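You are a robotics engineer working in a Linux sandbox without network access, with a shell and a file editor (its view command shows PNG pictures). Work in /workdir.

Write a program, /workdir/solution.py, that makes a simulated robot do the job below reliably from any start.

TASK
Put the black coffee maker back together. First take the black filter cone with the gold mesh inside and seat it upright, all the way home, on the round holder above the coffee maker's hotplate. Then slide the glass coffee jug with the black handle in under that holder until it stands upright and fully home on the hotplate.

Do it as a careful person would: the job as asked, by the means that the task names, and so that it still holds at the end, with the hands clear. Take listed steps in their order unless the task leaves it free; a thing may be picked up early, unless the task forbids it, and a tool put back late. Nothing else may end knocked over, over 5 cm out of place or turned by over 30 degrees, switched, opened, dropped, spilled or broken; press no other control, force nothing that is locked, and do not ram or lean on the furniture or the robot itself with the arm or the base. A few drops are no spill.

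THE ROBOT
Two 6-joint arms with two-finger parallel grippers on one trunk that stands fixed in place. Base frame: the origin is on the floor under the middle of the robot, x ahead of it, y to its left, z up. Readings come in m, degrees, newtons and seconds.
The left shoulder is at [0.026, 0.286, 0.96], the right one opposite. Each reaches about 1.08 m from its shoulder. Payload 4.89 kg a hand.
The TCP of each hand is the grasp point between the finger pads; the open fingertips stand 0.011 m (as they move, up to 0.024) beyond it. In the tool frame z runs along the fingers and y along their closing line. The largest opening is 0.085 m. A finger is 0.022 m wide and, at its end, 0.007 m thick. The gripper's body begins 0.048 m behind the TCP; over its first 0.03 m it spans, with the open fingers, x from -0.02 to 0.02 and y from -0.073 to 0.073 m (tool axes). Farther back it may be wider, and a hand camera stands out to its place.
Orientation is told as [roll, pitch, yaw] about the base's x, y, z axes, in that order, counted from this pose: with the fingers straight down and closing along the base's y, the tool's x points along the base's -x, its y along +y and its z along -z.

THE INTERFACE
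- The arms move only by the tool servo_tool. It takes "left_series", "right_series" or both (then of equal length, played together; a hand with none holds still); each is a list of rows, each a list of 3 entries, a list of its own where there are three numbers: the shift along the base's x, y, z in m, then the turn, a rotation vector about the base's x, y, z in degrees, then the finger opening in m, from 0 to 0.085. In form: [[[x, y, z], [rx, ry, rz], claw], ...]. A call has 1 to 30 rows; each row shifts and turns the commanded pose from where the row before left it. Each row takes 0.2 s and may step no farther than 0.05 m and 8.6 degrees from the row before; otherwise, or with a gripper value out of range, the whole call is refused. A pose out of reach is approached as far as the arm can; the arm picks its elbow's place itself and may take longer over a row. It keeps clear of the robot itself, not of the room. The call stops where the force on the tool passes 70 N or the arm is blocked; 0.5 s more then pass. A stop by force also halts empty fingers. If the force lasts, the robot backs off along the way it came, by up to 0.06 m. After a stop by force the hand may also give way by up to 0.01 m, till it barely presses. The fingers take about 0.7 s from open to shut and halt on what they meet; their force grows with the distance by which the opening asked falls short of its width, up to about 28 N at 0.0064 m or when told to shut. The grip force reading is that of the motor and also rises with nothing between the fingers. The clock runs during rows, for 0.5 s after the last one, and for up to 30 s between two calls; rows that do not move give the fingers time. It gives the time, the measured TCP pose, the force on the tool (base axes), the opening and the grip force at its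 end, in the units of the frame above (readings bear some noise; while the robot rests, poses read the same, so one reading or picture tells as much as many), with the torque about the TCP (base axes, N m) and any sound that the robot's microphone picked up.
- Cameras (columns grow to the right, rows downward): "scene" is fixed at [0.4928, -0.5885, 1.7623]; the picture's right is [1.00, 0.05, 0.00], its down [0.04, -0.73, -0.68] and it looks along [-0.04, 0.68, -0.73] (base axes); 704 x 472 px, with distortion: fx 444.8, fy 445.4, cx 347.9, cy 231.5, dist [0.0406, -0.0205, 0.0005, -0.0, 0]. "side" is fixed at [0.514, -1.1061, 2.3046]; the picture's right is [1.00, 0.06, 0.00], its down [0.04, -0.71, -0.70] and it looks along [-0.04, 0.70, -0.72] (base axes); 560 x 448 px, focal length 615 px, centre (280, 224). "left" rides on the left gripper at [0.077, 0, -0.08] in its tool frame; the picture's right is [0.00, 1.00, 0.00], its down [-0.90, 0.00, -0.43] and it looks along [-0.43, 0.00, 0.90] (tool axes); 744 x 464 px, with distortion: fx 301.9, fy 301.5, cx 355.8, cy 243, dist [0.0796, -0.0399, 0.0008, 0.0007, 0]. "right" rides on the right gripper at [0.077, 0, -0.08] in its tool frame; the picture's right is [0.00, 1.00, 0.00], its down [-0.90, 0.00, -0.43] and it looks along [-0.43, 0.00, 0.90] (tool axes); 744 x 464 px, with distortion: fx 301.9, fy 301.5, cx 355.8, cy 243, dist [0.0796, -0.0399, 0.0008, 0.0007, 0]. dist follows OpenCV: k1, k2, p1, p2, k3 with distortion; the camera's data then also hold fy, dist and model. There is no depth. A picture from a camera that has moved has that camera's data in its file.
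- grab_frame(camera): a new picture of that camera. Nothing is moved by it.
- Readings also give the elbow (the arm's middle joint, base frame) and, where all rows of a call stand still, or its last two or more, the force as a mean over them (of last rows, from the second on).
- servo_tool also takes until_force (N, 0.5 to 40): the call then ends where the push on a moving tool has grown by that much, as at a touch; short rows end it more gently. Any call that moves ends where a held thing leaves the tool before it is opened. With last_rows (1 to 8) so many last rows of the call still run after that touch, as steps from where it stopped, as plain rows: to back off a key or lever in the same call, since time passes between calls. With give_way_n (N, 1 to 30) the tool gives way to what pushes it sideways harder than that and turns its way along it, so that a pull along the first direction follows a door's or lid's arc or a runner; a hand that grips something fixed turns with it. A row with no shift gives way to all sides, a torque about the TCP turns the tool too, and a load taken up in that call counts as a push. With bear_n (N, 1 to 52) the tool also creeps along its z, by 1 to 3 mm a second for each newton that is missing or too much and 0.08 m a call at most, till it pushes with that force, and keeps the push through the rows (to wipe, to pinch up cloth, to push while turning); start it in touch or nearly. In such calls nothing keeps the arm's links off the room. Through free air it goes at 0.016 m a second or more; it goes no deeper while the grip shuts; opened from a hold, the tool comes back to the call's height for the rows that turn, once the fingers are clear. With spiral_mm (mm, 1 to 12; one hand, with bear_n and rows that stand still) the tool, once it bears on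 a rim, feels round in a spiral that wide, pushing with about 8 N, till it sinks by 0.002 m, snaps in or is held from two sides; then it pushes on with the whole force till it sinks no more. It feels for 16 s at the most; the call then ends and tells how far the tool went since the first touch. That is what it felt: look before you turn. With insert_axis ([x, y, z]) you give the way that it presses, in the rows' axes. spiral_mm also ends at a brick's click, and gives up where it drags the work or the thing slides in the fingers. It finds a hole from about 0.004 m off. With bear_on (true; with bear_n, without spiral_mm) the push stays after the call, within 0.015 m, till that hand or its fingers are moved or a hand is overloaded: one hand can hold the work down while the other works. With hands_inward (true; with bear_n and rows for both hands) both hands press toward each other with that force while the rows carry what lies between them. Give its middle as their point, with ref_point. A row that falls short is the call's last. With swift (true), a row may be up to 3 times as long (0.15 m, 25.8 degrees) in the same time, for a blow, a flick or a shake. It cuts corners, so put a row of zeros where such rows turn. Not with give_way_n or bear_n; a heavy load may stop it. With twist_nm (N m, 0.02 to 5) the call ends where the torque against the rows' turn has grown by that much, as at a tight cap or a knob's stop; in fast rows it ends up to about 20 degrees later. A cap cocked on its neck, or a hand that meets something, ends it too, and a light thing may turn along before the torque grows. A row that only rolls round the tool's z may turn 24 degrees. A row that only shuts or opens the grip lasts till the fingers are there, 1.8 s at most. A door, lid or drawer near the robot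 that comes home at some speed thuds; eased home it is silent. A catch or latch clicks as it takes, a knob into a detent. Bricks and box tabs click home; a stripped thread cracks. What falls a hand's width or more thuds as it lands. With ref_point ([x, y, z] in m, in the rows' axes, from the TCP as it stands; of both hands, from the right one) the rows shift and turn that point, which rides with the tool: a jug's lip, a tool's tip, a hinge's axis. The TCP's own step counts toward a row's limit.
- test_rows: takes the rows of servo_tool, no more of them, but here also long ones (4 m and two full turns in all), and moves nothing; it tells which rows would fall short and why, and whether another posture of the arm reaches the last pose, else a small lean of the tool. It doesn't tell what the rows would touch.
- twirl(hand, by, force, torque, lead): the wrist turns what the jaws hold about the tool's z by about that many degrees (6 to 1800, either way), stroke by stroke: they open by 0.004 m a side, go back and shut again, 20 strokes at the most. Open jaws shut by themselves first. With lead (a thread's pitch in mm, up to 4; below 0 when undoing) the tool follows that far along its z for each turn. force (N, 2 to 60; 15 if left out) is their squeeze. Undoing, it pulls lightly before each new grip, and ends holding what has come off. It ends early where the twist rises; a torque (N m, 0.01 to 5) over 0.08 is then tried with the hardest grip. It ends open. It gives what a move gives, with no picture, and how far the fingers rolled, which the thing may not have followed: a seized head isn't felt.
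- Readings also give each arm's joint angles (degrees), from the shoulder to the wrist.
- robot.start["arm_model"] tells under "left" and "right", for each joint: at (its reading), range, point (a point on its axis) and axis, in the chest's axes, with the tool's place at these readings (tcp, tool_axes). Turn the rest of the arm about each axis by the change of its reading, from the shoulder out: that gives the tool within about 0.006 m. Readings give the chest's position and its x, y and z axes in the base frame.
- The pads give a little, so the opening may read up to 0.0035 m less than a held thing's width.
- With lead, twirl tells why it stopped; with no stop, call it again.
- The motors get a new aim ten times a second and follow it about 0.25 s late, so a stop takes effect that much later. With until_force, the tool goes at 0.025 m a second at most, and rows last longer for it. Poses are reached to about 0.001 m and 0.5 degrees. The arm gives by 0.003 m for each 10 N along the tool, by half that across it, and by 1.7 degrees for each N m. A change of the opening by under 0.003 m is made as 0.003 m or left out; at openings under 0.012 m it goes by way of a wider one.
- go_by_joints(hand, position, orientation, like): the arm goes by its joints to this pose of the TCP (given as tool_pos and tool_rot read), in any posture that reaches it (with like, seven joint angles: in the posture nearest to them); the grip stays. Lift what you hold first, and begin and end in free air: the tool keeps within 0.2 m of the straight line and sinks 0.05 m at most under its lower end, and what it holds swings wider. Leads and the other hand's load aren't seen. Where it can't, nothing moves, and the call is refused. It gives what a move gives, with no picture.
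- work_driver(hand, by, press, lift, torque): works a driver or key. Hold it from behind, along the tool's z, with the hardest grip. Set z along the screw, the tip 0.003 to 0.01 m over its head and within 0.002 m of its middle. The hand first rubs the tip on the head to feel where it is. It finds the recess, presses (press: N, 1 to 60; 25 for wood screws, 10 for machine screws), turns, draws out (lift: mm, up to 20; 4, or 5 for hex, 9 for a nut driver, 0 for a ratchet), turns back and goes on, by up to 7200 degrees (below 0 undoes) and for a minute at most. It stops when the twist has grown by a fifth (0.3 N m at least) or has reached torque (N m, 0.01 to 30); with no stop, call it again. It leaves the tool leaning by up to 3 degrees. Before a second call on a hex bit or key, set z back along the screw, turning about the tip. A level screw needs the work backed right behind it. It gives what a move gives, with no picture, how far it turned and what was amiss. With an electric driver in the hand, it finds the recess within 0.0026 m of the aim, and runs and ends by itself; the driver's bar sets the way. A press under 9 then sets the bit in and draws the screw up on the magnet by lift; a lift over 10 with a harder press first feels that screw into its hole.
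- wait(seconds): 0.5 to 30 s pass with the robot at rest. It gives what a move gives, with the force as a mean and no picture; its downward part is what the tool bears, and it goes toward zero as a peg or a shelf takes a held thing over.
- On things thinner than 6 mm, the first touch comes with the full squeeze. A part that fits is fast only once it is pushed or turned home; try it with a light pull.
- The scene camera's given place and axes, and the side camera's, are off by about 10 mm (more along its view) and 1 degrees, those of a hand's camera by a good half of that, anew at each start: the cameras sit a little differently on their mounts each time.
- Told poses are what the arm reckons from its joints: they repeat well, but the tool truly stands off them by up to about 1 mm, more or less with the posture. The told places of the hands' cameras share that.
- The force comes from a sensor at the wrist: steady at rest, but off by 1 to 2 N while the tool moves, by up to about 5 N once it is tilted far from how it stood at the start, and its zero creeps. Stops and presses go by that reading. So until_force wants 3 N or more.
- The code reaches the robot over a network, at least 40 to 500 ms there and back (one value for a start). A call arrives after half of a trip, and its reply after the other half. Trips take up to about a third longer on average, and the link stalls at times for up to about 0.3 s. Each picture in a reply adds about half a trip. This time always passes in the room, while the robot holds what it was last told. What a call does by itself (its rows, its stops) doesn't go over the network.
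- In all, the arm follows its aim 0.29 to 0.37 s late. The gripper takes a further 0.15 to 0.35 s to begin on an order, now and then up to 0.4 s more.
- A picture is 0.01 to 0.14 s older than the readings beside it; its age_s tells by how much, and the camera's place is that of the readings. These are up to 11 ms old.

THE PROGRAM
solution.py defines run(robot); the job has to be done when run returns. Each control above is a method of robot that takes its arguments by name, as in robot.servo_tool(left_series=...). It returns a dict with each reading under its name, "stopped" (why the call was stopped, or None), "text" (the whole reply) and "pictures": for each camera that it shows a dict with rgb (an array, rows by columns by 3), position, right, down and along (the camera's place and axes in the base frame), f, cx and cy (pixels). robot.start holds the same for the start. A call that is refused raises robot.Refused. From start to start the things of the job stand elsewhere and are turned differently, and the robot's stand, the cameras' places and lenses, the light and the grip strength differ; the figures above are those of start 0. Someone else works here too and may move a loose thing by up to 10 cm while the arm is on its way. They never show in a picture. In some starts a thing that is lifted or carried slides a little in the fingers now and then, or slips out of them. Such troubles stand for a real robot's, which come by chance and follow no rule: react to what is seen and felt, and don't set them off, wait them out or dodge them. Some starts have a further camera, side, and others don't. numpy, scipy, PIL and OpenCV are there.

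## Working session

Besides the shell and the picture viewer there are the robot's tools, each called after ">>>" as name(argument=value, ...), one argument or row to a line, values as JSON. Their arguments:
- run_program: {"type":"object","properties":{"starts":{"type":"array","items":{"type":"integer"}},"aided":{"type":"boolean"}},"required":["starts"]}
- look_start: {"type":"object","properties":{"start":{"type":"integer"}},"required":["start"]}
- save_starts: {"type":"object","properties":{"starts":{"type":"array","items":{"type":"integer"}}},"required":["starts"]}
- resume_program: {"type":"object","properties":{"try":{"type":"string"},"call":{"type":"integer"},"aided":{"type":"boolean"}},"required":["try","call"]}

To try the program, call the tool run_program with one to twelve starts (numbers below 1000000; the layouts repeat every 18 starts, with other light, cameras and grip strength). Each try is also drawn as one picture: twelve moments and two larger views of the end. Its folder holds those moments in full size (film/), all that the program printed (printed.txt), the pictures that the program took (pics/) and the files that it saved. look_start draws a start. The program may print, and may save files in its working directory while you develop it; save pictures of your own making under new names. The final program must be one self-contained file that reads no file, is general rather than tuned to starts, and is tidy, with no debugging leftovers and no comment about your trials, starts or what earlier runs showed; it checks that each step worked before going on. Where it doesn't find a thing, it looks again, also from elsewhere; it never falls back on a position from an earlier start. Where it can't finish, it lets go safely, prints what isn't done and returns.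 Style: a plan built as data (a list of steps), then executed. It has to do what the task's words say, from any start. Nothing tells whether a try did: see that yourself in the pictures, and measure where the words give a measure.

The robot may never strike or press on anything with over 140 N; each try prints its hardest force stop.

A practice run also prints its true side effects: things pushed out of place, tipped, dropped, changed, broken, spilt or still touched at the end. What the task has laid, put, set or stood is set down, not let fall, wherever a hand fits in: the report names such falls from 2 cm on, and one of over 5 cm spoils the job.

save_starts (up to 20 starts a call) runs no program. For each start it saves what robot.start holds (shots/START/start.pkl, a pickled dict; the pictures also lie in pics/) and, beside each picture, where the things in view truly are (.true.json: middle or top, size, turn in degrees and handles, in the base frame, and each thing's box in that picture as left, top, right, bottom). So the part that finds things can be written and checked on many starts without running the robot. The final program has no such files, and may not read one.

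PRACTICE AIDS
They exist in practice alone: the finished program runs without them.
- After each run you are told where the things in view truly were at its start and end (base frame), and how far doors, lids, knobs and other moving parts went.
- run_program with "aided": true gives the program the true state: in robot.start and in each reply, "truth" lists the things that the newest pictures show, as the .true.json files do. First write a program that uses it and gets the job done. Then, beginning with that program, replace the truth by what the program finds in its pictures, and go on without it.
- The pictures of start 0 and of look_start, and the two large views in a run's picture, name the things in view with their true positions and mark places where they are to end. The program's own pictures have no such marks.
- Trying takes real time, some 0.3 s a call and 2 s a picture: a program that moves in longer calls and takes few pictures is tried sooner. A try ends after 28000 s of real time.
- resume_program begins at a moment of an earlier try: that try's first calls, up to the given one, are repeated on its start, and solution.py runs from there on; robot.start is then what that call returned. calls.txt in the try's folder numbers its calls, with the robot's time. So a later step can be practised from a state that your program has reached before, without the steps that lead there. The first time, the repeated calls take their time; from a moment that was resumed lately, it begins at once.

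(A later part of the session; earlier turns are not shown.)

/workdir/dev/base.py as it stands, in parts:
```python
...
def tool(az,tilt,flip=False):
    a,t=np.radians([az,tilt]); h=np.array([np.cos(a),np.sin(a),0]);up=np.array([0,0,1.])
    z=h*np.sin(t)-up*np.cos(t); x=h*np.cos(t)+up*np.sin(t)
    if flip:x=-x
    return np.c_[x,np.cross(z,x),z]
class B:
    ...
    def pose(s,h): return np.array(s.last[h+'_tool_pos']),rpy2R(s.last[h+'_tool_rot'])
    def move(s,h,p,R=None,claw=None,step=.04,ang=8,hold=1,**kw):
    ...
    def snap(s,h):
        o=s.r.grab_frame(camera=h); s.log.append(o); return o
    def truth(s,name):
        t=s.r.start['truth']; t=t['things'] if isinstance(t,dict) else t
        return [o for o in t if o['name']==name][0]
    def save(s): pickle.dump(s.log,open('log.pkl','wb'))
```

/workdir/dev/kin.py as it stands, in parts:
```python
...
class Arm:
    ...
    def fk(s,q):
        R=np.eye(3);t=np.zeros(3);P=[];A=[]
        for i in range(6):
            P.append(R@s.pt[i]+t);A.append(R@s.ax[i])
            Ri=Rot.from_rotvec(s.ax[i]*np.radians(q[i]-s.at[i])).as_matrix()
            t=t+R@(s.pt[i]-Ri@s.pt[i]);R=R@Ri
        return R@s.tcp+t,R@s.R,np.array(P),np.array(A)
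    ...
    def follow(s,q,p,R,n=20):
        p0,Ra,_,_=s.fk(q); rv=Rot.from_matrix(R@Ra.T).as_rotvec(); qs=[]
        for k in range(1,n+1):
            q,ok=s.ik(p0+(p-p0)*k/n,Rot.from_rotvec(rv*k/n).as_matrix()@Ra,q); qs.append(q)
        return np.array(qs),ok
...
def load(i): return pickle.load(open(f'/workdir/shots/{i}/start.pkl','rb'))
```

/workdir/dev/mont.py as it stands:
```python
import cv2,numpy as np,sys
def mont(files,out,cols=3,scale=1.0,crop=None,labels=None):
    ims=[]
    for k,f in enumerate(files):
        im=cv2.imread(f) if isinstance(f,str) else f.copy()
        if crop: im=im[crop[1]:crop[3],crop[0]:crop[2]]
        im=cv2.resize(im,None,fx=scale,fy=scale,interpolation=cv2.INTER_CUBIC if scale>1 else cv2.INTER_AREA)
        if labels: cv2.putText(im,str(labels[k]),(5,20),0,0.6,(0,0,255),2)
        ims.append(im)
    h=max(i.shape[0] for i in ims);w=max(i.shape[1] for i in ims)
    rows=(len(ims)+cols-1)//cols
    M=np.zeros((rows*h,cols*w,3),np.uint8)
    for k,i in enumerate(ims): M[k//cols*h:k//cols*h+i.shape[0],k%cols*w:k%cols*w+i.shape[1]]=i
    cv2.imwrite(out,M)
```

View /workdir/dev/m1.png

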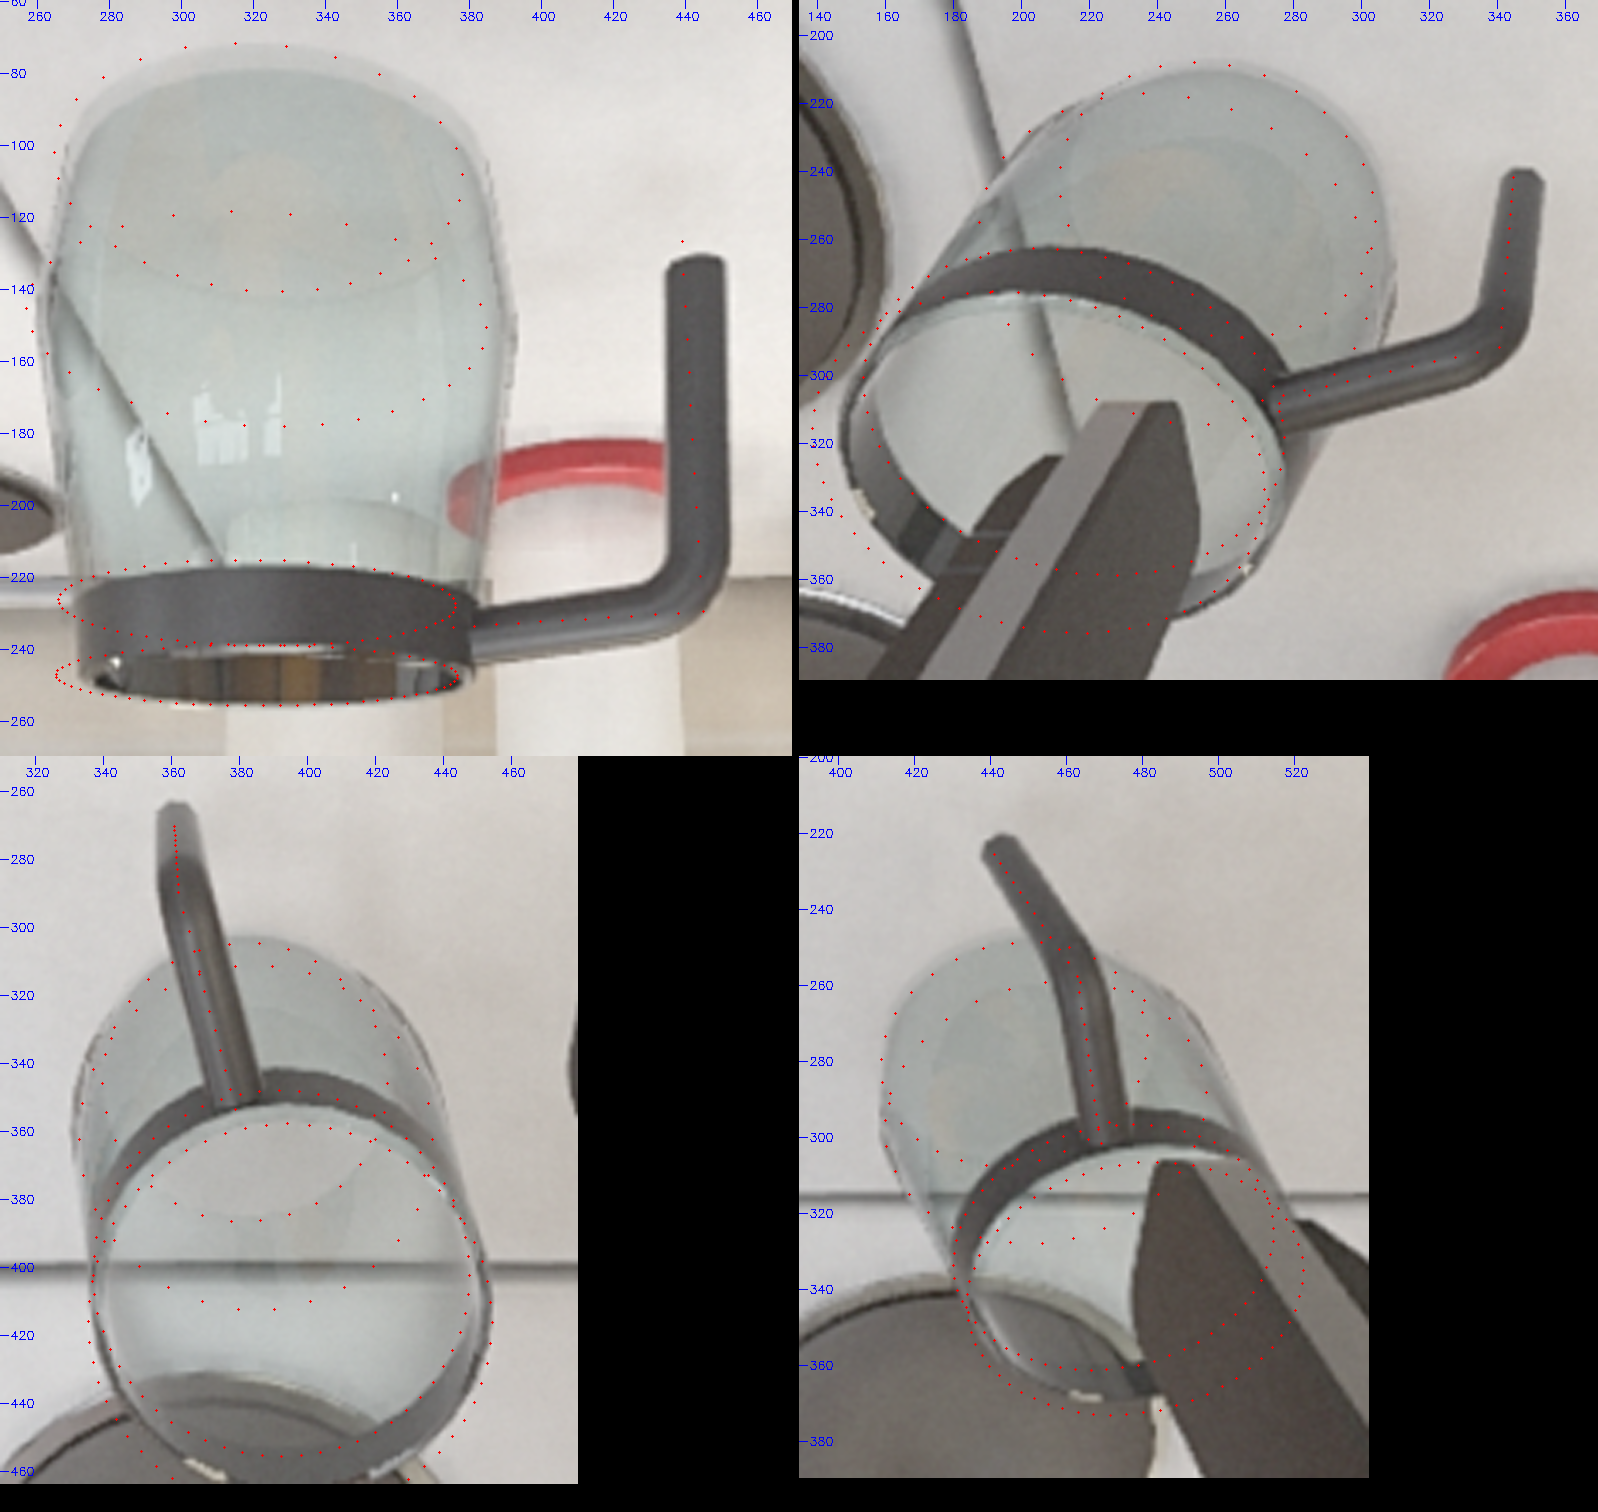

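```bash
cd /workdir; cat dev/base.py > solution.py; cat >> solution.py <<'E'
Z=np.array([0,0,1.])
def U(a): return np.array([np.cos(np.radians(a)),np.sin(np.radians(a)),0])
def run(robot):
    b=B(robot)
    def tr(tag):
        o=b.snap('left'); b.snap('right'); w=robot.wait(seconds=1)
        print('##',tag,w['right_force'],w['right_moment'],w['right_opening'],[(t['name'][-6:],t['centre'],t['yaw'],t['tilt'],t['foot_top_z']) for t in o['truth'] if t['name'] in('coffee jug','permanent mesh coffee filter')])
    H=np.array(b.truth('coffee maker filter seat')['top']);H[2]=0
    j=b.truth('coffee jug');h=j['yaw'];J=np.array(j['centre'])-.0225*U(h);J[2]=0
    b.move('left',H+[-.25,-.08,1.15],tool(-15,60,True))
    # jug top-down
    G=J+.082*U(h)
    b.move('right',G+1.15*Z,tool(h+180,0),.05); tr('above')
    b.move('right',G+1.017*Z,step=.02); tr('at')
    b.move('right',G+1.017*Z,claw=0,hold=4); tr('shut')
    b.move('right',G+1.037*Z,step=.005); tr('lifted')
    S=H+[0,-.3,0]
    b.move('right',S+.082*U(h)+1.037*Z,step=.02)
    for a in (h-60,h-120,-90): b.move('right',S+.082*U(a)+1.037*Z,tool(a+180,0),step=.02)
    tr('turned')
    b.move('right',S+.082*U(-90)+1.012*Z,step=.004,until_force=3); tr('down')
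    p=b.pose('right')[0]
    b.move('right',p,claw=.05,hold=4); b.move('right',p+.12*Z); tr('released')
    # filter
    G=H+.083*U(-90)+1.023*Z;T=tool(90,45)
    b.move('right',G-.08*T[:,2],T,.04); tr('pre')
    b.move('right',G,step=.02); tr('at')
    b.move('right',G,claw=0,hold=4); tr('shut')
    b.move('right',G+.02*Z,step=.005); tr('lifted')
    b.move('right',G+[0,-.135,.03],step=.02); tr('out')
    b.move('right',G+[0,-.135,.17],step=.02); tr('up')
    b.move('right',G+[0,0,.17],step=.02); tr('over')
    b.move('right',G+[0,0,.15],step=.004,until_force=3); tr('down')
    p=b.pose('right')[0]
    b.move('right',p,claw=.04,hold=4); b.move('right',p-.08*T[:,2]); tr('released')
    j=[t for t in b.snap('left')['truth'] if t['name']=='coffee jug'][0];h=j['yaw'];J=np.array(j['centre'])-.0225*U(h);J[2]=0
    G=J+.092*U(h)+1.006*Z;T=tool(h+180,45)
    b.move('right',G-.08*T[:,2]+.1*Z,T,.05)
    b.move('right',G-.08*T[:,2],T,.05); tr('pre')
    b.move('right',G,step=.02); tr('at')
    b.move('right',G,claw=0,hold=4); tr('shut')
    b.move('right',G+.05*Z,step=.005); tr('lifted')
    b.move('right',H+.092*U(h)+[0,-.15,1.056],step=.02); tr('before')
    b.move('right',H+.092*U(h)+[0,0,1.056],step=.01,until_force=6); tr('in')
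    b.move('right',H+.092*U(h)+[0,0,1.036],step=.004,until_force=4); tr('down')
    p=b.pose('right')[0]
    b.move('right',p,claw=.05,hold=4); b.move('right',p+.1*U(h)); tr('released')
    b.save()
E
```

```text
(no output)
```

>>> run_program(
  starts=[0],
  aided=true,
)

```text
start 0: the program ran to its end; ended at 146 s after 105 calls; force stops 1, the hardest at 70 N; side effects: none; picture: runs/003_start0/film.png
truly, at the start (base frame, m): permanent mesh coffee filter middle [0.548, 0.152, 0.988], turned -90.0 degrees; coffee maker filter seat top [0.548, 0.17, 1.098], turned -84.0 degrees; coffee jug middle [0.567, -0.215, 0.962], turned 104.0 degrees; coffee maker hotplate top [0.548, 0.17, 0.94], turned -84.0 degrees; coffee maker water tank middle [0.531, 0.329, 1.133], turned -84.0 degrees; microwave timer dial middle [0.633, -0.154, 1.529], turned to 0.0 degrees (shut 0.0, open 300.0); hood light button middle [0.566, -0.39, 1.476], slid to -0.0 (shut 0.0, open 0.003); microwave door middle [0.661, 0.081, 1.576], turned to 0.0 degrees (shut 0.0, open 100.0); microwave power dial middle [0.633, -0.154, 1.634], turned to 180.0 degrees (shut 0.0, open 180.0)
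truly, at the end (base frame, m): permanent mesh coffee filter middle [0.31, -0.006, 0.037], turned -37.0 degrees; coffee maker filter seat top [0.548, 0.2, 1.098], turned -84.0 degrees; coffee jug middle [0.547, 0.142, 1.002], turned -91.0 degrees; coffee maker hotplate top [0.548, 0.2, 0.94], turned -84.0 degrees; coffee maker switch middle [0.468, 0.156, 0.921], slid to -0.0 (shut 0.0, open 0.003); toaster cancel button middle [0.768, 0.036, 0.936], slid to -0.0 (shut 0.0, open 0.002); kitchen roll middle [0.8, -0.125, 1.021], turned -90.0 degrees; kitchen roll holder middle [0.8, -0.125, 1.062], turned -90.0 degrees; toaster browning dial middle [0.823, 0.012, 0.936], turned to 100.0 degrees (shut 0.0, open 250.0); toaster lever middle [0.824, 0.103, 1.023], slid to -0.0 (shut 0.0, open 0.072); cutlery drawer middle [0.606, -0.16, 0.777], slid to 0.0 (shut 0.0, open 0.408); toaster middle [0.834, 0.131, 0.99], turned -20.0 degrees; coffee maker middle [0.54, 0.274, 1.077], turned -84.0 degrees; coffee maker water tank middle [0.532, 0.367, 1.133], turned -84.0 degrees; kitchen roll middle [0.87, -0.24, 1.012], turned -90.0 degrees; utensil drawer middle [0.606, -0.16, 0.633], slid to 0.0 (shut 0.0, open 0.408)
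truly, parts that move: microwave timer dial turns from 0 (shut) to 300 (open) degrees: 0 at the start, 0 to 0 on the way, 0 at the end; hood light button slides from 0 (shut) to 3 (open) mm: -0 at the start, -0 to -0 on the way, -0 at the end; microwave door turns from 0 (shut) to 100 (open) degrees: 0 at the start, 0 to 0 on the way, 0 at the end; microwave power dial turns from 0 (shut) to 180 (open) degrees: 180 at the start, 180 to 180 on the way, 180 at the end; coffee maker switch slides from 0 (shut) to 3 (open) mm: -0 at the start, -0 to -0 on the way, -0 at the end; cutlery drawer slides from 0 (shut) to 408 (open) mm: 0 at the start, 0 to 0 on the way, 0 at the end; toaster browning dial turns from 0 (shut) to 250 (open) degrees: 100 at the start, 100 to 100 on the way, 100 at the end; toaster lever slides from 0 (shut) to 72 (open) mm: -0 at the start, -0 to -0 on the way, -0 at the end
er', [0.454, -0.058, 0.944], -139.0, 49, [0.843, 1.044]), ('ee jug', [0.546, -0.167, 0.962], -90.0, 0, [0.9, 1.025])]
right 110.7 [[0.5458, -0.236, 1.0059], [0.2, 45.3, -89.4], [-1.7, 0.1, -0.3], [-0.11, -0.19, -0.22], 0.0136, 28.2, [-14.6, 3.3, 0.0, 114.5, 103.2, 46.6, 69.1]] []
## shut [-2.6, 0.4, -0.3] [-0.01, -0.36, -0.21] 0.0136 [('filter', [0.454, -0.058, 0.944], -139.0, 49, [0.843, 1.044]), ('ee jug', [0.545, -0.167, 0.963], -90.0, 0, [0.9, 1.025])]
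right 116.6 [[0.5458, -0.2358, 1.057], [0.1, 45.6, -89.5], [-1.3, 0.6, -3.6], [-0.22, -0.19, -0.15], 0.0136, 28.1, [-14.6, 0.4, 0.0, 109.5, 95.0, 46.4, 69.0]] []
## lifted [-1.4, 0.6, -3.7] [-0.21, -0.19, -0.15] 0.0136 [('filter', [0.454, -0.058, 0.944], -139.0, 49, [0.843, 1.044]), ('ee jug', [0.545, -0.167, 1.014], -90.0, 0, [0.951, 1.077])]
right 122.3 [[0.5471, -0.0722, 1.0559], [0.1, 45.6, -89.5], [-1.9, 0.4, -3.3], [-0.22, -0.25, -0.2], 0.0136, 27.6, [4.8, 6.2, 0.0, 108.7, 119.4, 44.6, 96.2]] []
## before [-1.8, 0.4, -3.3] [-0.22, -0.24, -0.2] 0.0136 [('filter', [0.31, -0.006, 0.037], -37.0, 73, [-0.066, 0.141]), ('ee jug', [0.547, -0.003, 1.012], -90.0, 0, [0.95, 1.075])]
right 132.2 [[0.549, 0.0779, 1.0563], [0.1, 45.6, -89.5], [-1.4, 0.6, -2.6], [-0.3, -0.19, -0.14], 0.0136, 27.3, [20.4, 17.3, 0.0, 98.9, 135.5, 47.9, 117.5]] []
## in [-1.6, 0.4, -2.6] [-0.29, -0.21, -0.16] 0.0136 [('filter', [0.31, -0.006, 0.037], -37.0, 73, [-0.066, 0.141]), ('ee jug', [0.549, 0.143, 1.008], -90.0, 4, [0.94, 1.076])]
STOPPED stopped in row 3 (right hand): the force on the tool changed by as much as was asked; the commanded pose now lies on the row's line, as far along as the tool got
right 136.2 [[0.5488, 0.0781, 1.0542], [0.3, 45.5, -89.4], [-1.8, 0.8, -3.6], [-0.23, -0.21, -0.22], 0.0136, 27.6, [20.4, 17.4, 0.0, 99.1, 135.9, 48.0, 117.5]] []
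## down [-1.5, 0.8, -3.1] [-0.29, -0.19, -0.19] 0.0136 [('filter', [0.31, -0.006, 0.037], -37.0, 73, [-0.066, 0.141]), ('ee jug', [0.549, 0.144, 1.007], -90.0, 3, [0.941, 1.074])]
right 141.4 [[0.549, 0.0781, 1.0544], [0.3, 45.3, -89.4], [-0.9, 1.4, -0.2], [-0.16, -0.12, -0.11], 0.05, 0.1, [20.5, 17.4, 0.0, 99.0, 135.7, 48.1, 117.4]] []
right 143.2 [[0.5488, -0.0219, 1.0539], [0.3, 45.4, -89.4], [-1.7, 0.9, -1.3], [0.01, -0.21, -0.19], 0.0503, 0.1, [10.4, 9.7, 0.0, 106.4, 126.3, 45.5, 104.1]] []
## released [-1.5, 0.6, -1.3] [0.05, -0.2, -0.17] 0.05 [('filter', [0.31, -0.006, 0.037], -37.0, 73, [-0.066, 0.141]), ('ee jug', [0.547, 0.142, 1.002], -91.0, 0, [0.94, 1.065])]
```

```bash
cd /workdir; grep -E '^##|STOP' runs/003_start0/printed.txt | head -18| cut -c1-260
```

```text
## above [0.1, 0.2, 0.3] [-0.05, 0.01, 0.01] 0.0503 [('filter', [0.548, 0.152, 0.988], -90.0, 0, [0.94, 1.036]), ('ee jug', [0.567, -0.215, 0.962], 104.0, 0, [0.9, 1.025])]
## at [0.2, 0.1, -0.2] [-0.04, 0.01, -0.01] 0.05 [('filter', [0.548, 0.152, 0.988], -90.0, 0, [0.94, 1.036]), ('ee jug', [0.567, -0.215, 0.962], 104.0, 0, [0.9, 1.025])]
## shut [0.9, -0.4, 0.0] [0.07, 0.04, 0.01] 0.0136 [('filter', [0.548, 0.152, 0.988], -90.0, 0, [0.94, 1.036]), ('ee jug', [0.567, -0.215, 0.963], 104.0, 0, [0.9, 1.025])]
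## lifted [0.1, 0.1, -3.3] [0.14, 0.05, -0.02] 0.0136 [('filter', [0.548, 0.152, 0.988], -90.0, 0, [0.94, 1.036]), ('ee jug', [0.567, -0.215, 0.981], 104.0, 0, [0.918, 1.045])]
## turned [0.1, -0.4, -2.1] [-0.13, -0.01, 0.0] 0.0136 [('filter', [0.548, 0.152, 0.988], -90.0, 0, [0.94, 1.036]), ('ee jug', [0.546, -0.163, 0.971], -89.0, 7, [0.898, 1.045])]
STOPPED stopped in row 2 (right hand): the force on the tool changed by as much as was asked; the commanded pose now lies on the row's line, as far along as the tool got
## down [-0.6, -0.5, -2.1] [-0.1, -0.09, -0.01] 0.0136 [('filter', [0.548, 0.152, 0.988], -90.0, 0, [0.94, 1.036]), ('ee jug', [0.546, -0.162, 0.971], -89.0, 7, [0.898, 1.044])]
## released [-0.7, -0.3, -0.6] [0.02, -0.11, -0.03] 0.0503 [('filter', [0.548, 0.152, 0.988], -90.0, 0, [0.94, 1.036]), ('ee jug', [0.545, -0.167, 0.962], -90.0, 0, [0.9, 1.025])]
## pre [-1.8, 0.6, 0.0] [-0.05, -0.22, -0.17] 0.0405 [('filter', [0.548, 0.152, 0.988], -90.0, 0, [0.94, 1.036]), ('ee jug', [0.545, -0.167, 0.962], -90.0, 0, [0.9, 1.025])]
## at [-2.0, 0.3, 0.4] [-0.07, -0.24, -0.19] 0.0405 [('filter', [0.548, 0.152, 0.988], -90.0, 0, [0.94, 1.036]), ('ee jug', [0.545, -0.167, 0.962], -90.0, 0, [0.9, 1.025])]
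## shut [-2.4, 0.3, 0.6] [-0.1, -0.25, -0.2] 0.0139 [('filter', [0.549, 0.152, 0.988], -90.0, 0, [0.94, 1.036]), ('ee jug', [0.545, -0.167, 0.962], -90.0, 0, [0.9, 1.025])]
## lifted [-1.5, 0.4, -1.0] [-0.13, -0.19, -0.15] 0.0139 [('filter', [0.548, 0.152, 1.007], -90.0, 0, [0.959, 1.055]), ('ee jug', [0.545, -0.167, 0.962], -90.0, 0, [0.9, 1.025])]
## out [-2.1, 1.4, -1.5] [-0.18, -0.22, -0.21] 0.0139 [('filter', [0.548, 0.022, 0.994], -90.0, 1, [0.945, 1.043]), ('ee jug', [0.545, -0.167, 0.962], -90.0, 0, [0.9, 1.025])]
## up [-1.7, 0.6, -2.2] [-0.03, -0.21, -0.18] 0.0139 [('filter', [0.548, 0.022, 1.134], -90.0, 0, [1.086, 1.183]), ('ee jug', [0.545, -0.167, 0.962], -90.0, 0, [0.9, 1.025])]
STOPPED stopped in row 7 (right hand): the force on the tool passed its limit at 70 N (the readings are from after the stop); the commanded pose is now the measured one
## over [-2.4, -1.2, 0.0] [0.01, -0.11, -0.04] 0.0151 [('filter', [0.539, 0.087, 1.127], -85.0, 24, [1.043, 1.212]), ('ee jug', [0.545, -0.167, 0.962], -90.0, 0, [0.9, 1.025])]
STOPPED stopped in row 2 (right hand): the force on the tool changed by as much as was asked; the commanded pose now lies on the row's line, as far along as the tool got
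## down [-3.2, -2.0, 2.0] [-0.13, -0.06, -0.01] 0.0148 [('filter', [0.542, 0.085, 1.128], -87.0, 24, [1.045, 1.21]), ('ee jug', [0.545, -0.167, 0.962], -90.0, 0, [0.9, 1.025])]
```

View /workdir/runs/003_start0/film.png

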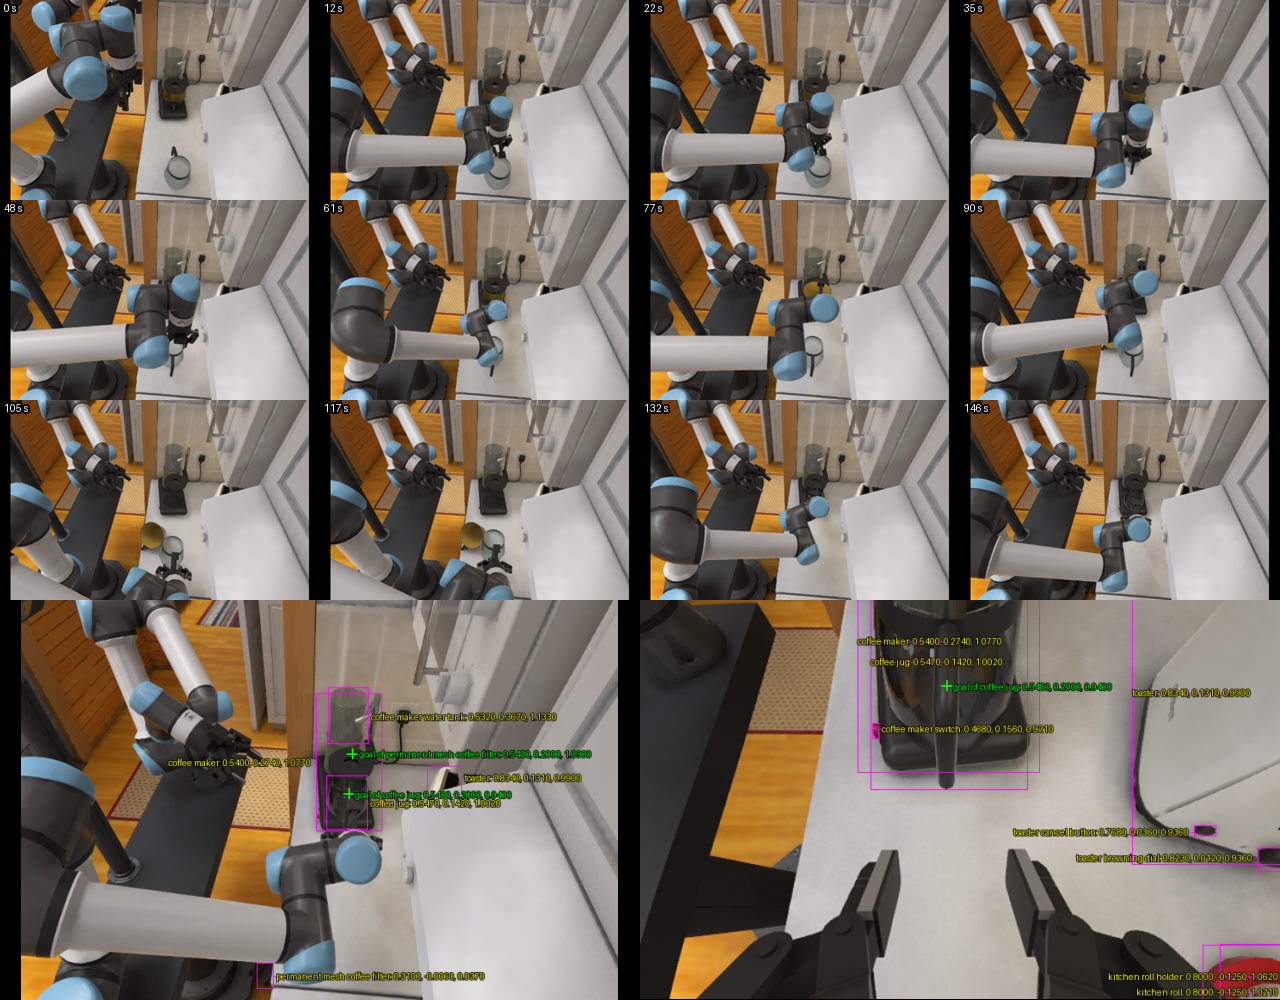

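```bash
cd /workdir; grep -E -A1 '^##' runs/003_start0/printed.txt | sed -n 6,40p | grep -v '^##' | cut -c1-170; cd dev; python3 -c "
from mont import *
import glob
l=sorted(glob.glob('../runs/003_start0/pics/*_left.png'))[1:];r=sorted(glob.glob('../runs/003_start0/pics/*_right.png'))[1:]
ims=[]
for k in (3,4,9,10,11,12):
    a=cv2.imread(l[k])[::-1,::-1][100:464,200:744];b=cv2.imread(r[k])[100:464,190:530]
    ims.append((255*(np.hstack([a,b])/255.)**.7).astype(np.uint8))
mont(ims,'m1.png',2,1.0,labels=['lifted','turned','shut','lifted','out','up'])"
```

```text
right 21.4 [[0.5522, -0.1571, 1.0367], [0.1, -0.3, 103.9], [0.1, -0.1, -3.4], [0.19, 0.04, -0.02], 0.0136, 27.6, [14.1, 8.5, 0.0, 96.5, 104.9, 89.7, -89.8]] []
right 26.3 [[0.5286, -0.0498, 1.0363], [-0.1, 0.0, 103.9], [-1.0, 0.3, -2.9], [0.15, -0.13, 0.02], 0.0136, 27.8, [25.3, 13.7, 0.0, 90.2, 104.0, 90.0, -78.5]] []
--
STOPPED stopped in row 2 (right hand): the force on the tool changed by as much as was asked; the commanded pose now lies on the row's line, as far along as the tool got
--
right 43.8 [[0.5477, -0.2117, 1.0362], [0.0, -0.6, -89.8], [-0.5, 0.2, 0.1], [-0.03, -0.08, -0.02], 0.0503, 0.1, [8.8, 4.9, 0.0, 100.6, 105.5, 90.6, 98.6]] []
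--
right 50.7 [[0.5479, 0.0301, 1.0798], [-0.4, 45.3, -90.2], [-1.7, 0.6, 0.1], [-0.06, -0.22, -0.16], 0.0405, 0.1, [15.8, 12.0, 0.0, 100.7, 127.8, 46.8, 111.9]] []
right 55.5 [[0.5483, 0.0871, 1.0232], [-0.4, 45.3, -90.2], [-2.0, 0.4, 0.5], [-0.1, -0.23, -0.2], 0.0405, 0.1, [21.3, 20.1, 0.0, 100.5, 140.5, 48.4, 119.0]] []
right 60.7 [[0.5483, 0.0869, 1.0233], [-0.4, 45.3, -90.2], [-2.3, 0.3, 0.5], [-0.08, -0.24, -0.2], 0.0139, 28.3, [21.3, 20.1, 0.0, 100.5, 140.5, 48.4, 119.0]] []
right 65.3 [[0.5478, 0.0871, 1.0423], [-0.4, 45.2, -90.2], [-1.6, 0.5, -1.1], [-0.14, -0.17, -0.17], 0.0139, 27.6, [21.4, 18.8, 0.0, 99.1, 137.8, 48.5, 119.0]] []
right 70.5 [[0.5476, -0.0484, 1.053], [-0.2, 44.9, -90.1], [-1.7, 1.0, -1.2], [-0.16, -0.18, -0.18], 0.0139, 27.9, [7.7, 7.8, 0.0, 107.8, 123.1, 45.6, 100.8]] []
right 75.9 [[0.5482, -0.0483, 1.1931], [-0.2, 45.2, -90.1], [-1.7, 0.6, -2.1], [-0.05, -0.21, -0.18], 0.0139, 27.7, [7.5, 2.8, 0.0, 92.2, 102.4, 45.2, 100.7]] []
STOPPED stopped in row 7 (right hand): the force on the tool passed its limit at 70 N (the readings are from after the stop); the commanded pose is now the measured one
--
STOPPED stopped in row 2 (right hand): the force on the tool changed by as much as was asked; the commanded pose now lies on the row's line, as far along as the tool got
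--
right 90.4 [[0.5481, 0.0435, 1.2013], [-1.1, 45.1, -90.1], [-1.9, 1.2, -0.8], [-0.06, -0.24, -0.18], 0.0405, 0.0, [17.1, 9.4, 0.0, 85.4, 110.0, 47.0, 112.8]] []
--
STOPPED stopped in row 5 (right hand): the arm was blocked; the commanded pose is now the measured one
--
```

View /workdir/dev/m1.png

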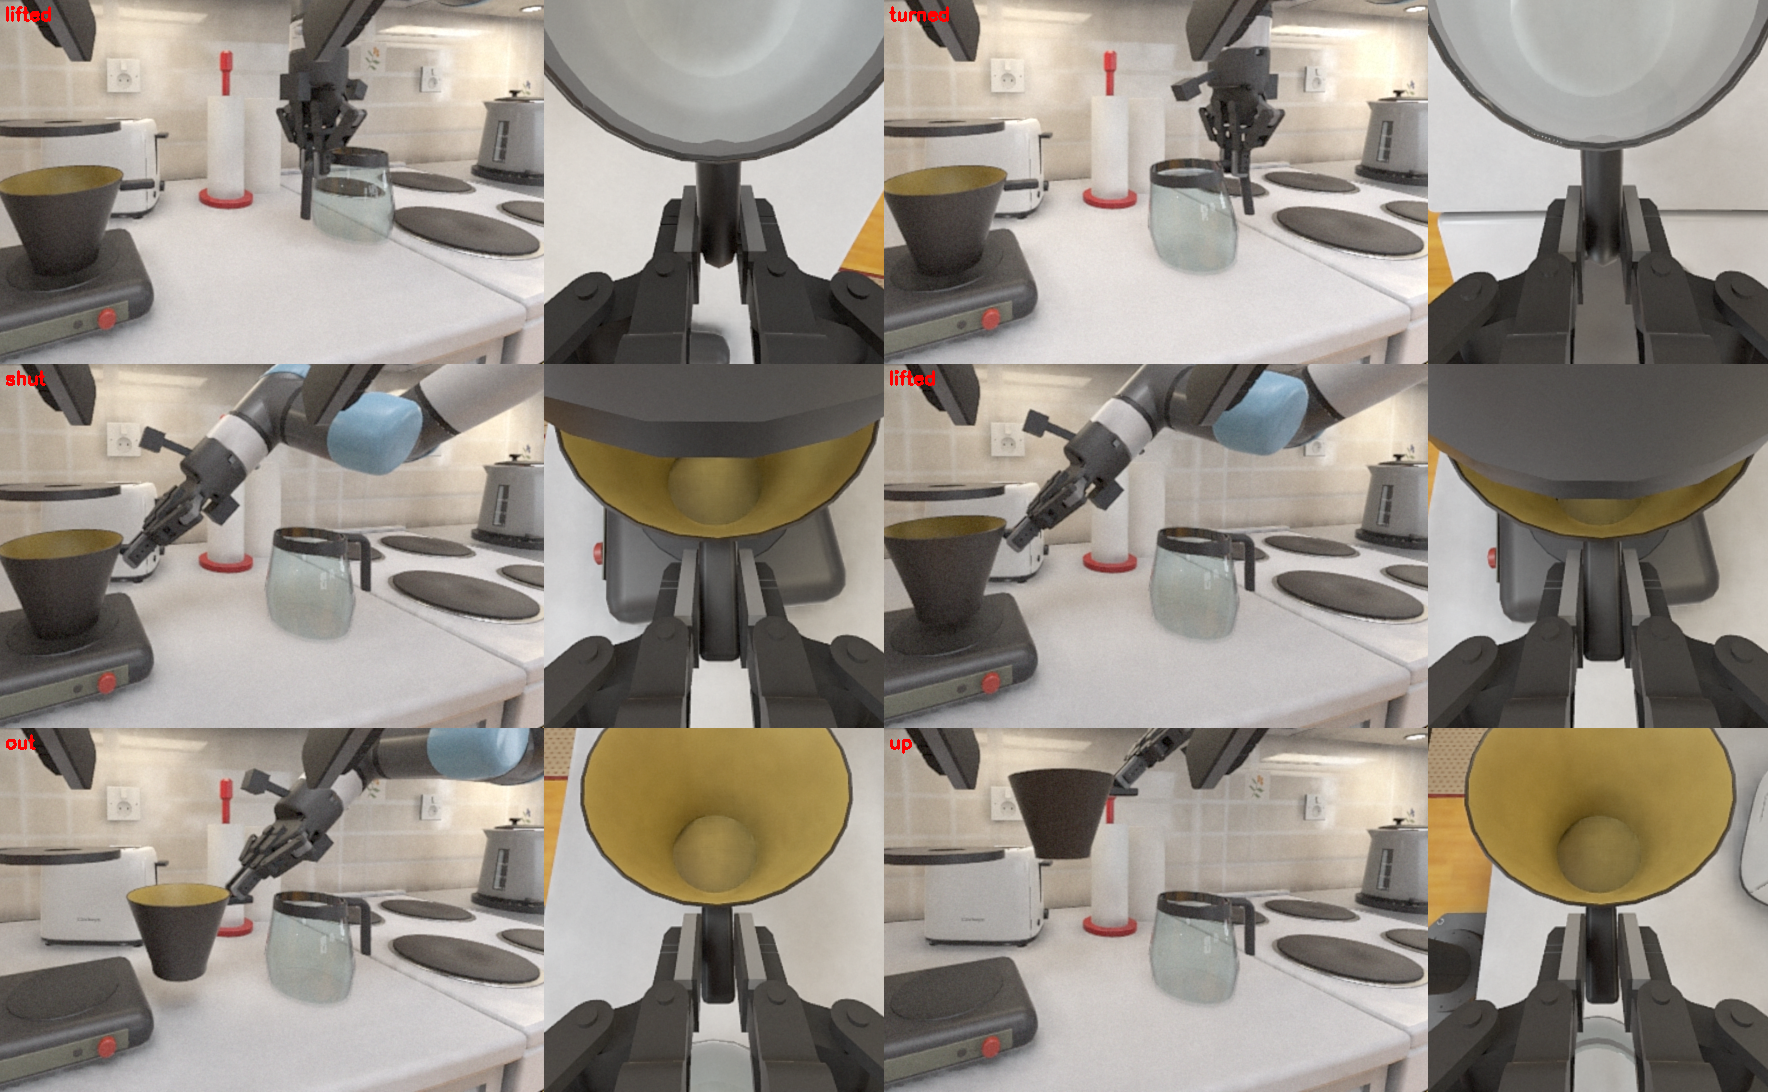

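```bash
cd /workdir/dev; python3 -c "
from kin import *
np.set_printoptions(precision=3,suppress=True,linewidth=200)
s=load(0)
def side(az,sgn):
    a=np.radians(az);z=np.array([np.cos(a),np.sin(a),0]);x=sgn*np.array([-z[1],z[0],0]);return np.c_[x,np.cross(z,x),z]
for hand in('right','left'):
  a=Arm(s,hand)
  for sgn in(-1,1):
   for az in(0,30,60,-30):
    for p in[(.548,.087,1.02),(.548,-.3,1.02),(.548,.087,1.2)]:
     if az and p[2]>1.1 or az in(60,) and p[1]<0: continue
     qs,ok=a.follow(a.at,np.array((.45,p[1],1.2)),tool(0,45,True))
     qs,ok=a.follow(qs[-1],np.array(p),side(az,sgn));P=a.fk(qs[-1])[2]
     print(hand,'cam',sgn,az,p,ok,qs[-1].round(0),'elbow',P[2],'w1',P[3],'w2',P[4])
"

```

```text
right cam -1 0 (0.548, 0.087, 1.02) True [ 50.  49.  96. 235. 140. -90.] elbow [ 0.259 -0.169  1.24 ] w1 [0.404 0.006 0.92 ] w2 [0.306 0.087 0.92 ]
right cam -1 0 (0.548, -0.3, 1.02) True [ -3.  34. 146. 270.  87. -90.] elbow [ 0.298 -0.427  1.312] w1 [ 0.298 -0.427  0.92 ] w2 [ 0.306 -0.3    0.92 ]
right cam -1 0 (0.548, 0.087, 1.2) True [ 50.  32.  93. 214. 140. -90.] elbow [ 0.197 -0.243  1.321] w1 [0.404 0.006 1.1  ] w2 [0.306 0.087 1.1  ]
right cam -1 30 (0.548, 0.087, 1.02) True [ 38.  42. 112. 244.  98. -90.] elbow [ 0.282 -0.238  1.273] w1 [ 0.416 -0.134  0.92 ] w2 [ 0.338 -0.034  0.92 ]
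right cam -1 30 (0.548, -0.3, 1.02) True [-29.  34. 145. 269.  31. -90.] elbow [ 0.272 -0.529  1.312] w1 [ 0.277 -0.532  0.92 ] w2 [ 0.338 -0.421  0.92 ]
right cam -1 60 (0.548, 0.087, 1.02) True [ 22.  42. 112. 245.  53. -90.] elbow [ 0.321 -0.304  1.275] w1 [ 0.476 -0.24   0.92 ] w2 [ 0.427 -0.123  0.92 ]
right cam -1 -30 (0.548, 0.087, 1.02) True [ 55.  61.  69. 219. 175. -90.] elbow [ 0.267 -0.113  1.168] w1 [0.442 0.135 0.92 ] w2 [0.338 0.208 0.92 ]
right cam -1 -30 (0.548, -0.3, 1.02) True [ 19.  37. 130. 257. 140. -90.] elbow [ 0.296 -0.329  1.302] w1 [ 0.381 -0.299  0.92 ] w2 [ 0.338 -0.179  0.92 ]
right cam 1 0 (0.548, 0.087, 1.02) True [ 50.  49.  96. 235. 140.  90.] elbow [ 0.259 -0.169  1.24 ] w1 [0.404 0.006 0.92 ] w2 [0.306 0.087 0.92 ]
right cam 1 0 (0.548, -0.3, 1.02) True [ -3.  34. 146. 270.  87.  90.] elbow [ 0.298 -0.427  1.312] w1 [ 0.299 -0.427  0.92 ] w2 [ 0.306 -0.3    0.92 ]
right cam 1 0 (0.548, 0.087, 1.2) True [ 50.  32.  93. 214. 140.  90.] elbow [ 0.197 -0.243  1.321] w1 [0.404 0.006 1.1  ] w2 [0.306 0.087 1.1  ]
right cam 1 30 (0.548, 0.087, 1.02) True [ 38.  42. 112. 244.  98.  90.] elbow [ 0.282 -0.238  1.273] w1 [ 0.416 -0.134  0.92 ] w2 [ 0.338 -0.034  0.92 ]
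right cam 1 30 (0.548, -0.3, 1.02) True [-29.  34. 145. 269.  31.  90.] elbow [ 0.272 -0.529  1.312] w1 [ 0.277 -0.532  0.92 ] w2 [ 0.338 -0.421  0.92 ]
right cam 1 60 (0.548, 0.087, 1.02) True [ 23.  42. 112. 245.  53.  90.] elbow [ 0.321 -0.304  1.275] w1 [ 0.476 -0.24   0.92 ] w2 [ 0.427 -0.123  0.92 ]
right cam 1 -30 (0.548, 0.087, 1.02) True [ 55.  61.  69. 219. 175.  90.] elbow [ 0.267 -0.113  1.168] w1 [0.442 0.135 0.92 ] w2 [0.338 0.208 0.92 ]
right cam 1 -30 (0.548, -0.3, 1.02) True [ 20.  37. 130. 257. 140.  90.] elbow [ 0.296 -0.329  1.302] w1 [ 0.381 -0.299  0.92 ] w2 [ 0.338 -0.179  0.92 ]
left cam -1 0 (0.548, 0.087, 1.02) True [ 35.  39. 122. 251. 125.  90.] elbow [0.275 0.263 1.291] w1 [0.378 0.191 0.92 ] w2 [0.306 0.087 0.92 ]
left cam -1 0 (0.548, -0.3, 1.02) True [ 61.  71.  47. 207. 151.  90.] elbow [0.248 0.066 1.1  ] w1 [ 0.417 -0.238  0.92 ] w2 [ 0.306 -0.3    0.92 ]
left cam -1 0 (0.548, 0.087, 1.2) True [ 35.  15. 119. 224. 125.  90.] elbow [0.145 0.352 1.371] w1 [0.378 0.191 1.1  ] w2 [0.306 0.087 1.1  ]
left cam -1 30 (0.548, 0.087, 1.02) True [ 44.  47. 102. 238. 164.  90.] elbow [0.277 0.201 1.253] w1 [0.426 0.057 0.92 ] w2 [ 0.338 -0.034  0.92 ]
left cam -1 30 (0.548, -0.3, 1.02) False [ 63.  84. -10. -12. 177. 267.] elbow [0.246 0.04  1.002] w1 [ 0.418 -0.296  1.108] w2 [ 0.305 -0.353  1.108]
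left cam -1 60 (0.548, 0.087, 1.02) True [ 44.  42.  72.  24. 166. 270.] elbow [0.258 0.218 1.278] w1 [ 0.515 -0.031  1.12 ] w2 [ 0.427 -0.123  1.12 ]
left cam -1 -30 (0.548, 0.087, 1.02) True [ 15.  36. 133. 259.  75.  90.] elbow [0.298 0.35  1.305] w1 [0.371 0.331 0.92 ] w2 [0.338 0.208 0.92 ]
left cam -1 -30 (0.548, -0.3, 1.02) True [ 53.  58.  75. 223. 113.  90.] elbow [0.269 0.127 1.186] w1 [ 0.44  -0.103  0.92 ] w2 [ 0.338 -0.179  0.92 ]
left cam 1 0 (0.548, 0.087, 1.02) True [ 35.  39. 122. 251. 125. -90.] elbow [0.275 0.263 1.291] w1 [0.378 0.191 0.92 ] w2 [0.306 0.087 0.92 ]
left cam 1 0 (0.548, -0.3, 1.02) True [ 61.  71.  47. 207. 151. -90.] elbow [0.248 0.066 1.1  ] w1 [ 0.417 -0.238  0.92 ] w2 [ 0.306 -0.3    0.92 ]
left cam 1 0 (0.548, 0.087, 1.2) True [ 35.  15. 119. 224. 125. -90.] elbow [0.145 0.353 1.371] w1 [0.378 0.191 1.1  ] w2 [0.306 0.087 1.1  ]
left cam 1 30 (0.548, 0.087, 1.02) True [ 44.  46. 102. 238. 164. -90.] elbow [0.277 0.201 1.253] w1 [0.426 0.057 0.92 ] w2 [ 0.338 -0.034  0.92 ]
left cam 1 30 (0.548, -0.3, 1.02) False [ 63.  73.  13.   1. 177.  86.] elbow [0.238 0.055 1.084] w1 [ 0.417 -0.293  1.108] w2 [ 0.303 -0.351  1.108]
left cam 1 60 (0.548, 0.087, 1.02) True [ 44.  42.  72.  24. 166.  90.] elbow [0.258 0.218 1.278] w1 [ 0.515 -0.031  1.12 ] w2 [ 0.427 -0.123  1.12 ]
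left cam 1 -30 (0.548, 0.087, 1.02) True [ 15.  36. 133. 259.  75. -90.] elbow [0.298 0.35  1.305] w1 [0.371 0.331 0.92 ] w2 [0.338 0.208 0.92 ]
left cam 1 -30 (0.548, -0.3, 1.02) True [ 53.  58.  75. 223. 113. -90.] elbow [0.269 0.127 1.187] w1 [ 0.44  -0.103  0.92 ] w2 [ 0.338 -0.179  0.92 ]
```

```bash
cd /workdir; cat dev/base.py > solution.py; cat >> solution.py <<'E'
Z=np.array([0,0,1.])
def U(a): return np.array([np.cos(np.radians(a)),np.sin(np.radians(a)),0])
def wrap(a): return (a+180)%360-180
class A(B):
    held=None; known={}
    def upd(s,o):
        for t in o.get('truth',[]): s.known[t['name']]=t
    def show(s,h):
        s.upd(s.last)
        if s.held:
            t=s.known[s.held];p,R=s.pose('right');rel=(np.array(t['centre'])-p)@R
            if s.rel0 is None:s.rel0=rel
            d=R@(rel-s.rel0)
            ev=np.linalg.norm(rel-s.rel1)>.002 if s.rel1 is not None else False
            s.rel1=rel
            print('EV' if ev else '  ',s.held[-6:],s.tag,s.last['clock'],'slide',(d*1000).round(0),'tilt',t['tilt'],'foot',t['foot_top_z'][0],'open',s.last['right_opening'],s.last['right_gripper_force'],s.last['right_force'],s.last['stopped'])
    def get(s,n):
        s.upd(s.snap('scene'));s.upd(s.snap('right'));return s.known[n]
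    def obj(s,n,look=True):
        t=s.get(n) if look else s.known[n];off=.0225 if 'jug' in n else .018
        c=np.array(t['centre'])-off*U(t['yaw']);c[2]=t['foot_top_z'][0];return c,t['yaw'],t['tilt']
    def go(s,tag,p,R=None,step=.02,seg=.05,**kw):
        s.tag=tag;p0,Ra=s.pose('right');R=Ra if R is None else R
        rv=Rot.from_matrix(R@Ra.T).as_rotvec();n=int(max(1,np.ceil(np.linalg.norm(p-p0)/seg),np.ceil(np.linalg.norm(rv)/.5))) if s.held else 1
        for k in range(1,n+1):
            s.move('right',p0+(p-p0)*k/n,Rot.from_rotvec(rv*k/n).as_matrix()@Ra,step=step,**kw)
            if s.held and s.last['right_opening']<.008: print('LOST');raise Lost
            if s.last['stopped']:return
    def grab(s,n,r,z,tilt,flip=False,claw=.045):
        for k in range(4):
            c,h,t=s.obj(n);T=tool(h+180,tilt,flip);G=c+r*U(h)+z*Z
            if t>10: print('TIPPED',n,c,h,t);raise SystemError
            s.move('right',G-.08*T[:,2]+.03*Z,T,claw);s.move('right',G-.06*T[:,2])
            c2,h2,t=s.obj(n)
            if np.linalg.norm(c2-c)>.003: print('MOVED before',n,c,h,c2,h2);s.move('right',s.pose('right')[0]+.06*Z);continue
            s.move('right',G,step=.02);s.move('right',G,claw=0,hold=4)
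            c2,h2,t=s.obj(n)
            if s.last['right_opening']>.01:break
            print('MISSED',n,c,h,c2,h2);s.move('right',G,claw=claw,hold=4);s.move('right',G-.08*T[:,2])
        s.held=n;s.rel0=s.rel1=None;s.tag='shut';s.show('right')
        return G,T,h
    def to(s,tag,c,**kw):
        s.go(tag,s.pose('right')[0]+c-s.obj(s.held,False)[0],**kw)
    def drop(s,back):
        s.held=None;p=s.pose('right')[0];s.move('right',p,claw=.045,hold=4);s.move('right',p+back)
class Lost(Exception):pass
F='permanent mesh coffee filter';JG='coffee jug'
def run(robot):
    b=A(robot);b.upd(robot.start)
    H=np.array(b.truth('coffee maker filter seat')['top']);H[2]=0
    b.move('left',np.array([.25,.36,1.33]))
    b.move('right',np.array([.42,-.12,1.22]))
    def stage():
        c,h,t=b.obj(JG);S=H+[.0,-.35,.9]
        if abs(wrap(h+90))<35 and c[1]<H[1]-.3:return
        flip=abs(wrap(h-200))<40
        if not flip and wrap(h)>0: b.move('right',np.array([.45,-.12,1.2]),tool(220,0))
        G,T,h=b.grab(JG,.08,.12,0,flip)
        b.go('lift',G+.025*Z,step=.008)
        b.go('carry',S+.08*U(h)+.145*Z)
        turn=wrap(-90-h) if flip or wrap(h)<0 else -90-wrap(h)
        n=int(np.ceil(abs(turn)/30))
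        for k in range(1,n+1):
            a=h+turn*k/n;b.go('turn',S+.08*U(a)+.145*Z,tool(a+180,0,flip))
        b.go('down',S+.08*U(-90)+.11*Z,step=.004,until_force=4)
        b.drop(.13*Z)
    def filt():
        b.move('right',H+[0,-.22,1.2],tool(135,20))
        G,T,h=b.grab(F,.082,.085,45,claw=.04)
        b.go('lift',G+.03*Z,step=.008)
        b.to('out',H+[0,-.135,.97],until_force=6)
        b.to('up',H+[0,-.135,1.118])
        b.to('adj',H+[0,-.135,1.118])
        b.to('over',H+[0,0,1.118],until_force=6)
        b.to('adj',H+[0,0,1.105],until_force=4)
        b.to('down',H+[0,0,1.09],step=.004,until_force=4)
        b.drop([0,-.1,.03])
    def jug():
        b.move('right',H+[0,-.4,1.2],tool(90,45))
        G,T,h=b.grab(JG,.092,.106,45)
        b.go('lift',G+.052*Z,step=.008)
        b.go('align',b.pose('right')[0],tool(90,45))
        b.to('before',H+[0,-.17,.953])
        b.to('adj',H+[0,-.17,.953])
        b.to('in',H+[0,0,.953],until_force=6)
        b.to('down',H+[0,0,.93],step=.004,until_force=5)
        b.drop([0,-.1,.02])
    for f in(stage,filt,jug):
        for k in range(3):
            try: f();break
            except Lost:
                n=b.held;b.drop(np.array([0,0,0.]));robot.wait(seconds=2);print('AFTER',n,b.obj(n));b.move('right',b.pose('right')[0]+[0,-.06,.06])
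            except SystemError: return
    print('END',b.obj(F),b.obj(JG),H)
E
```

```text
(no output)
```

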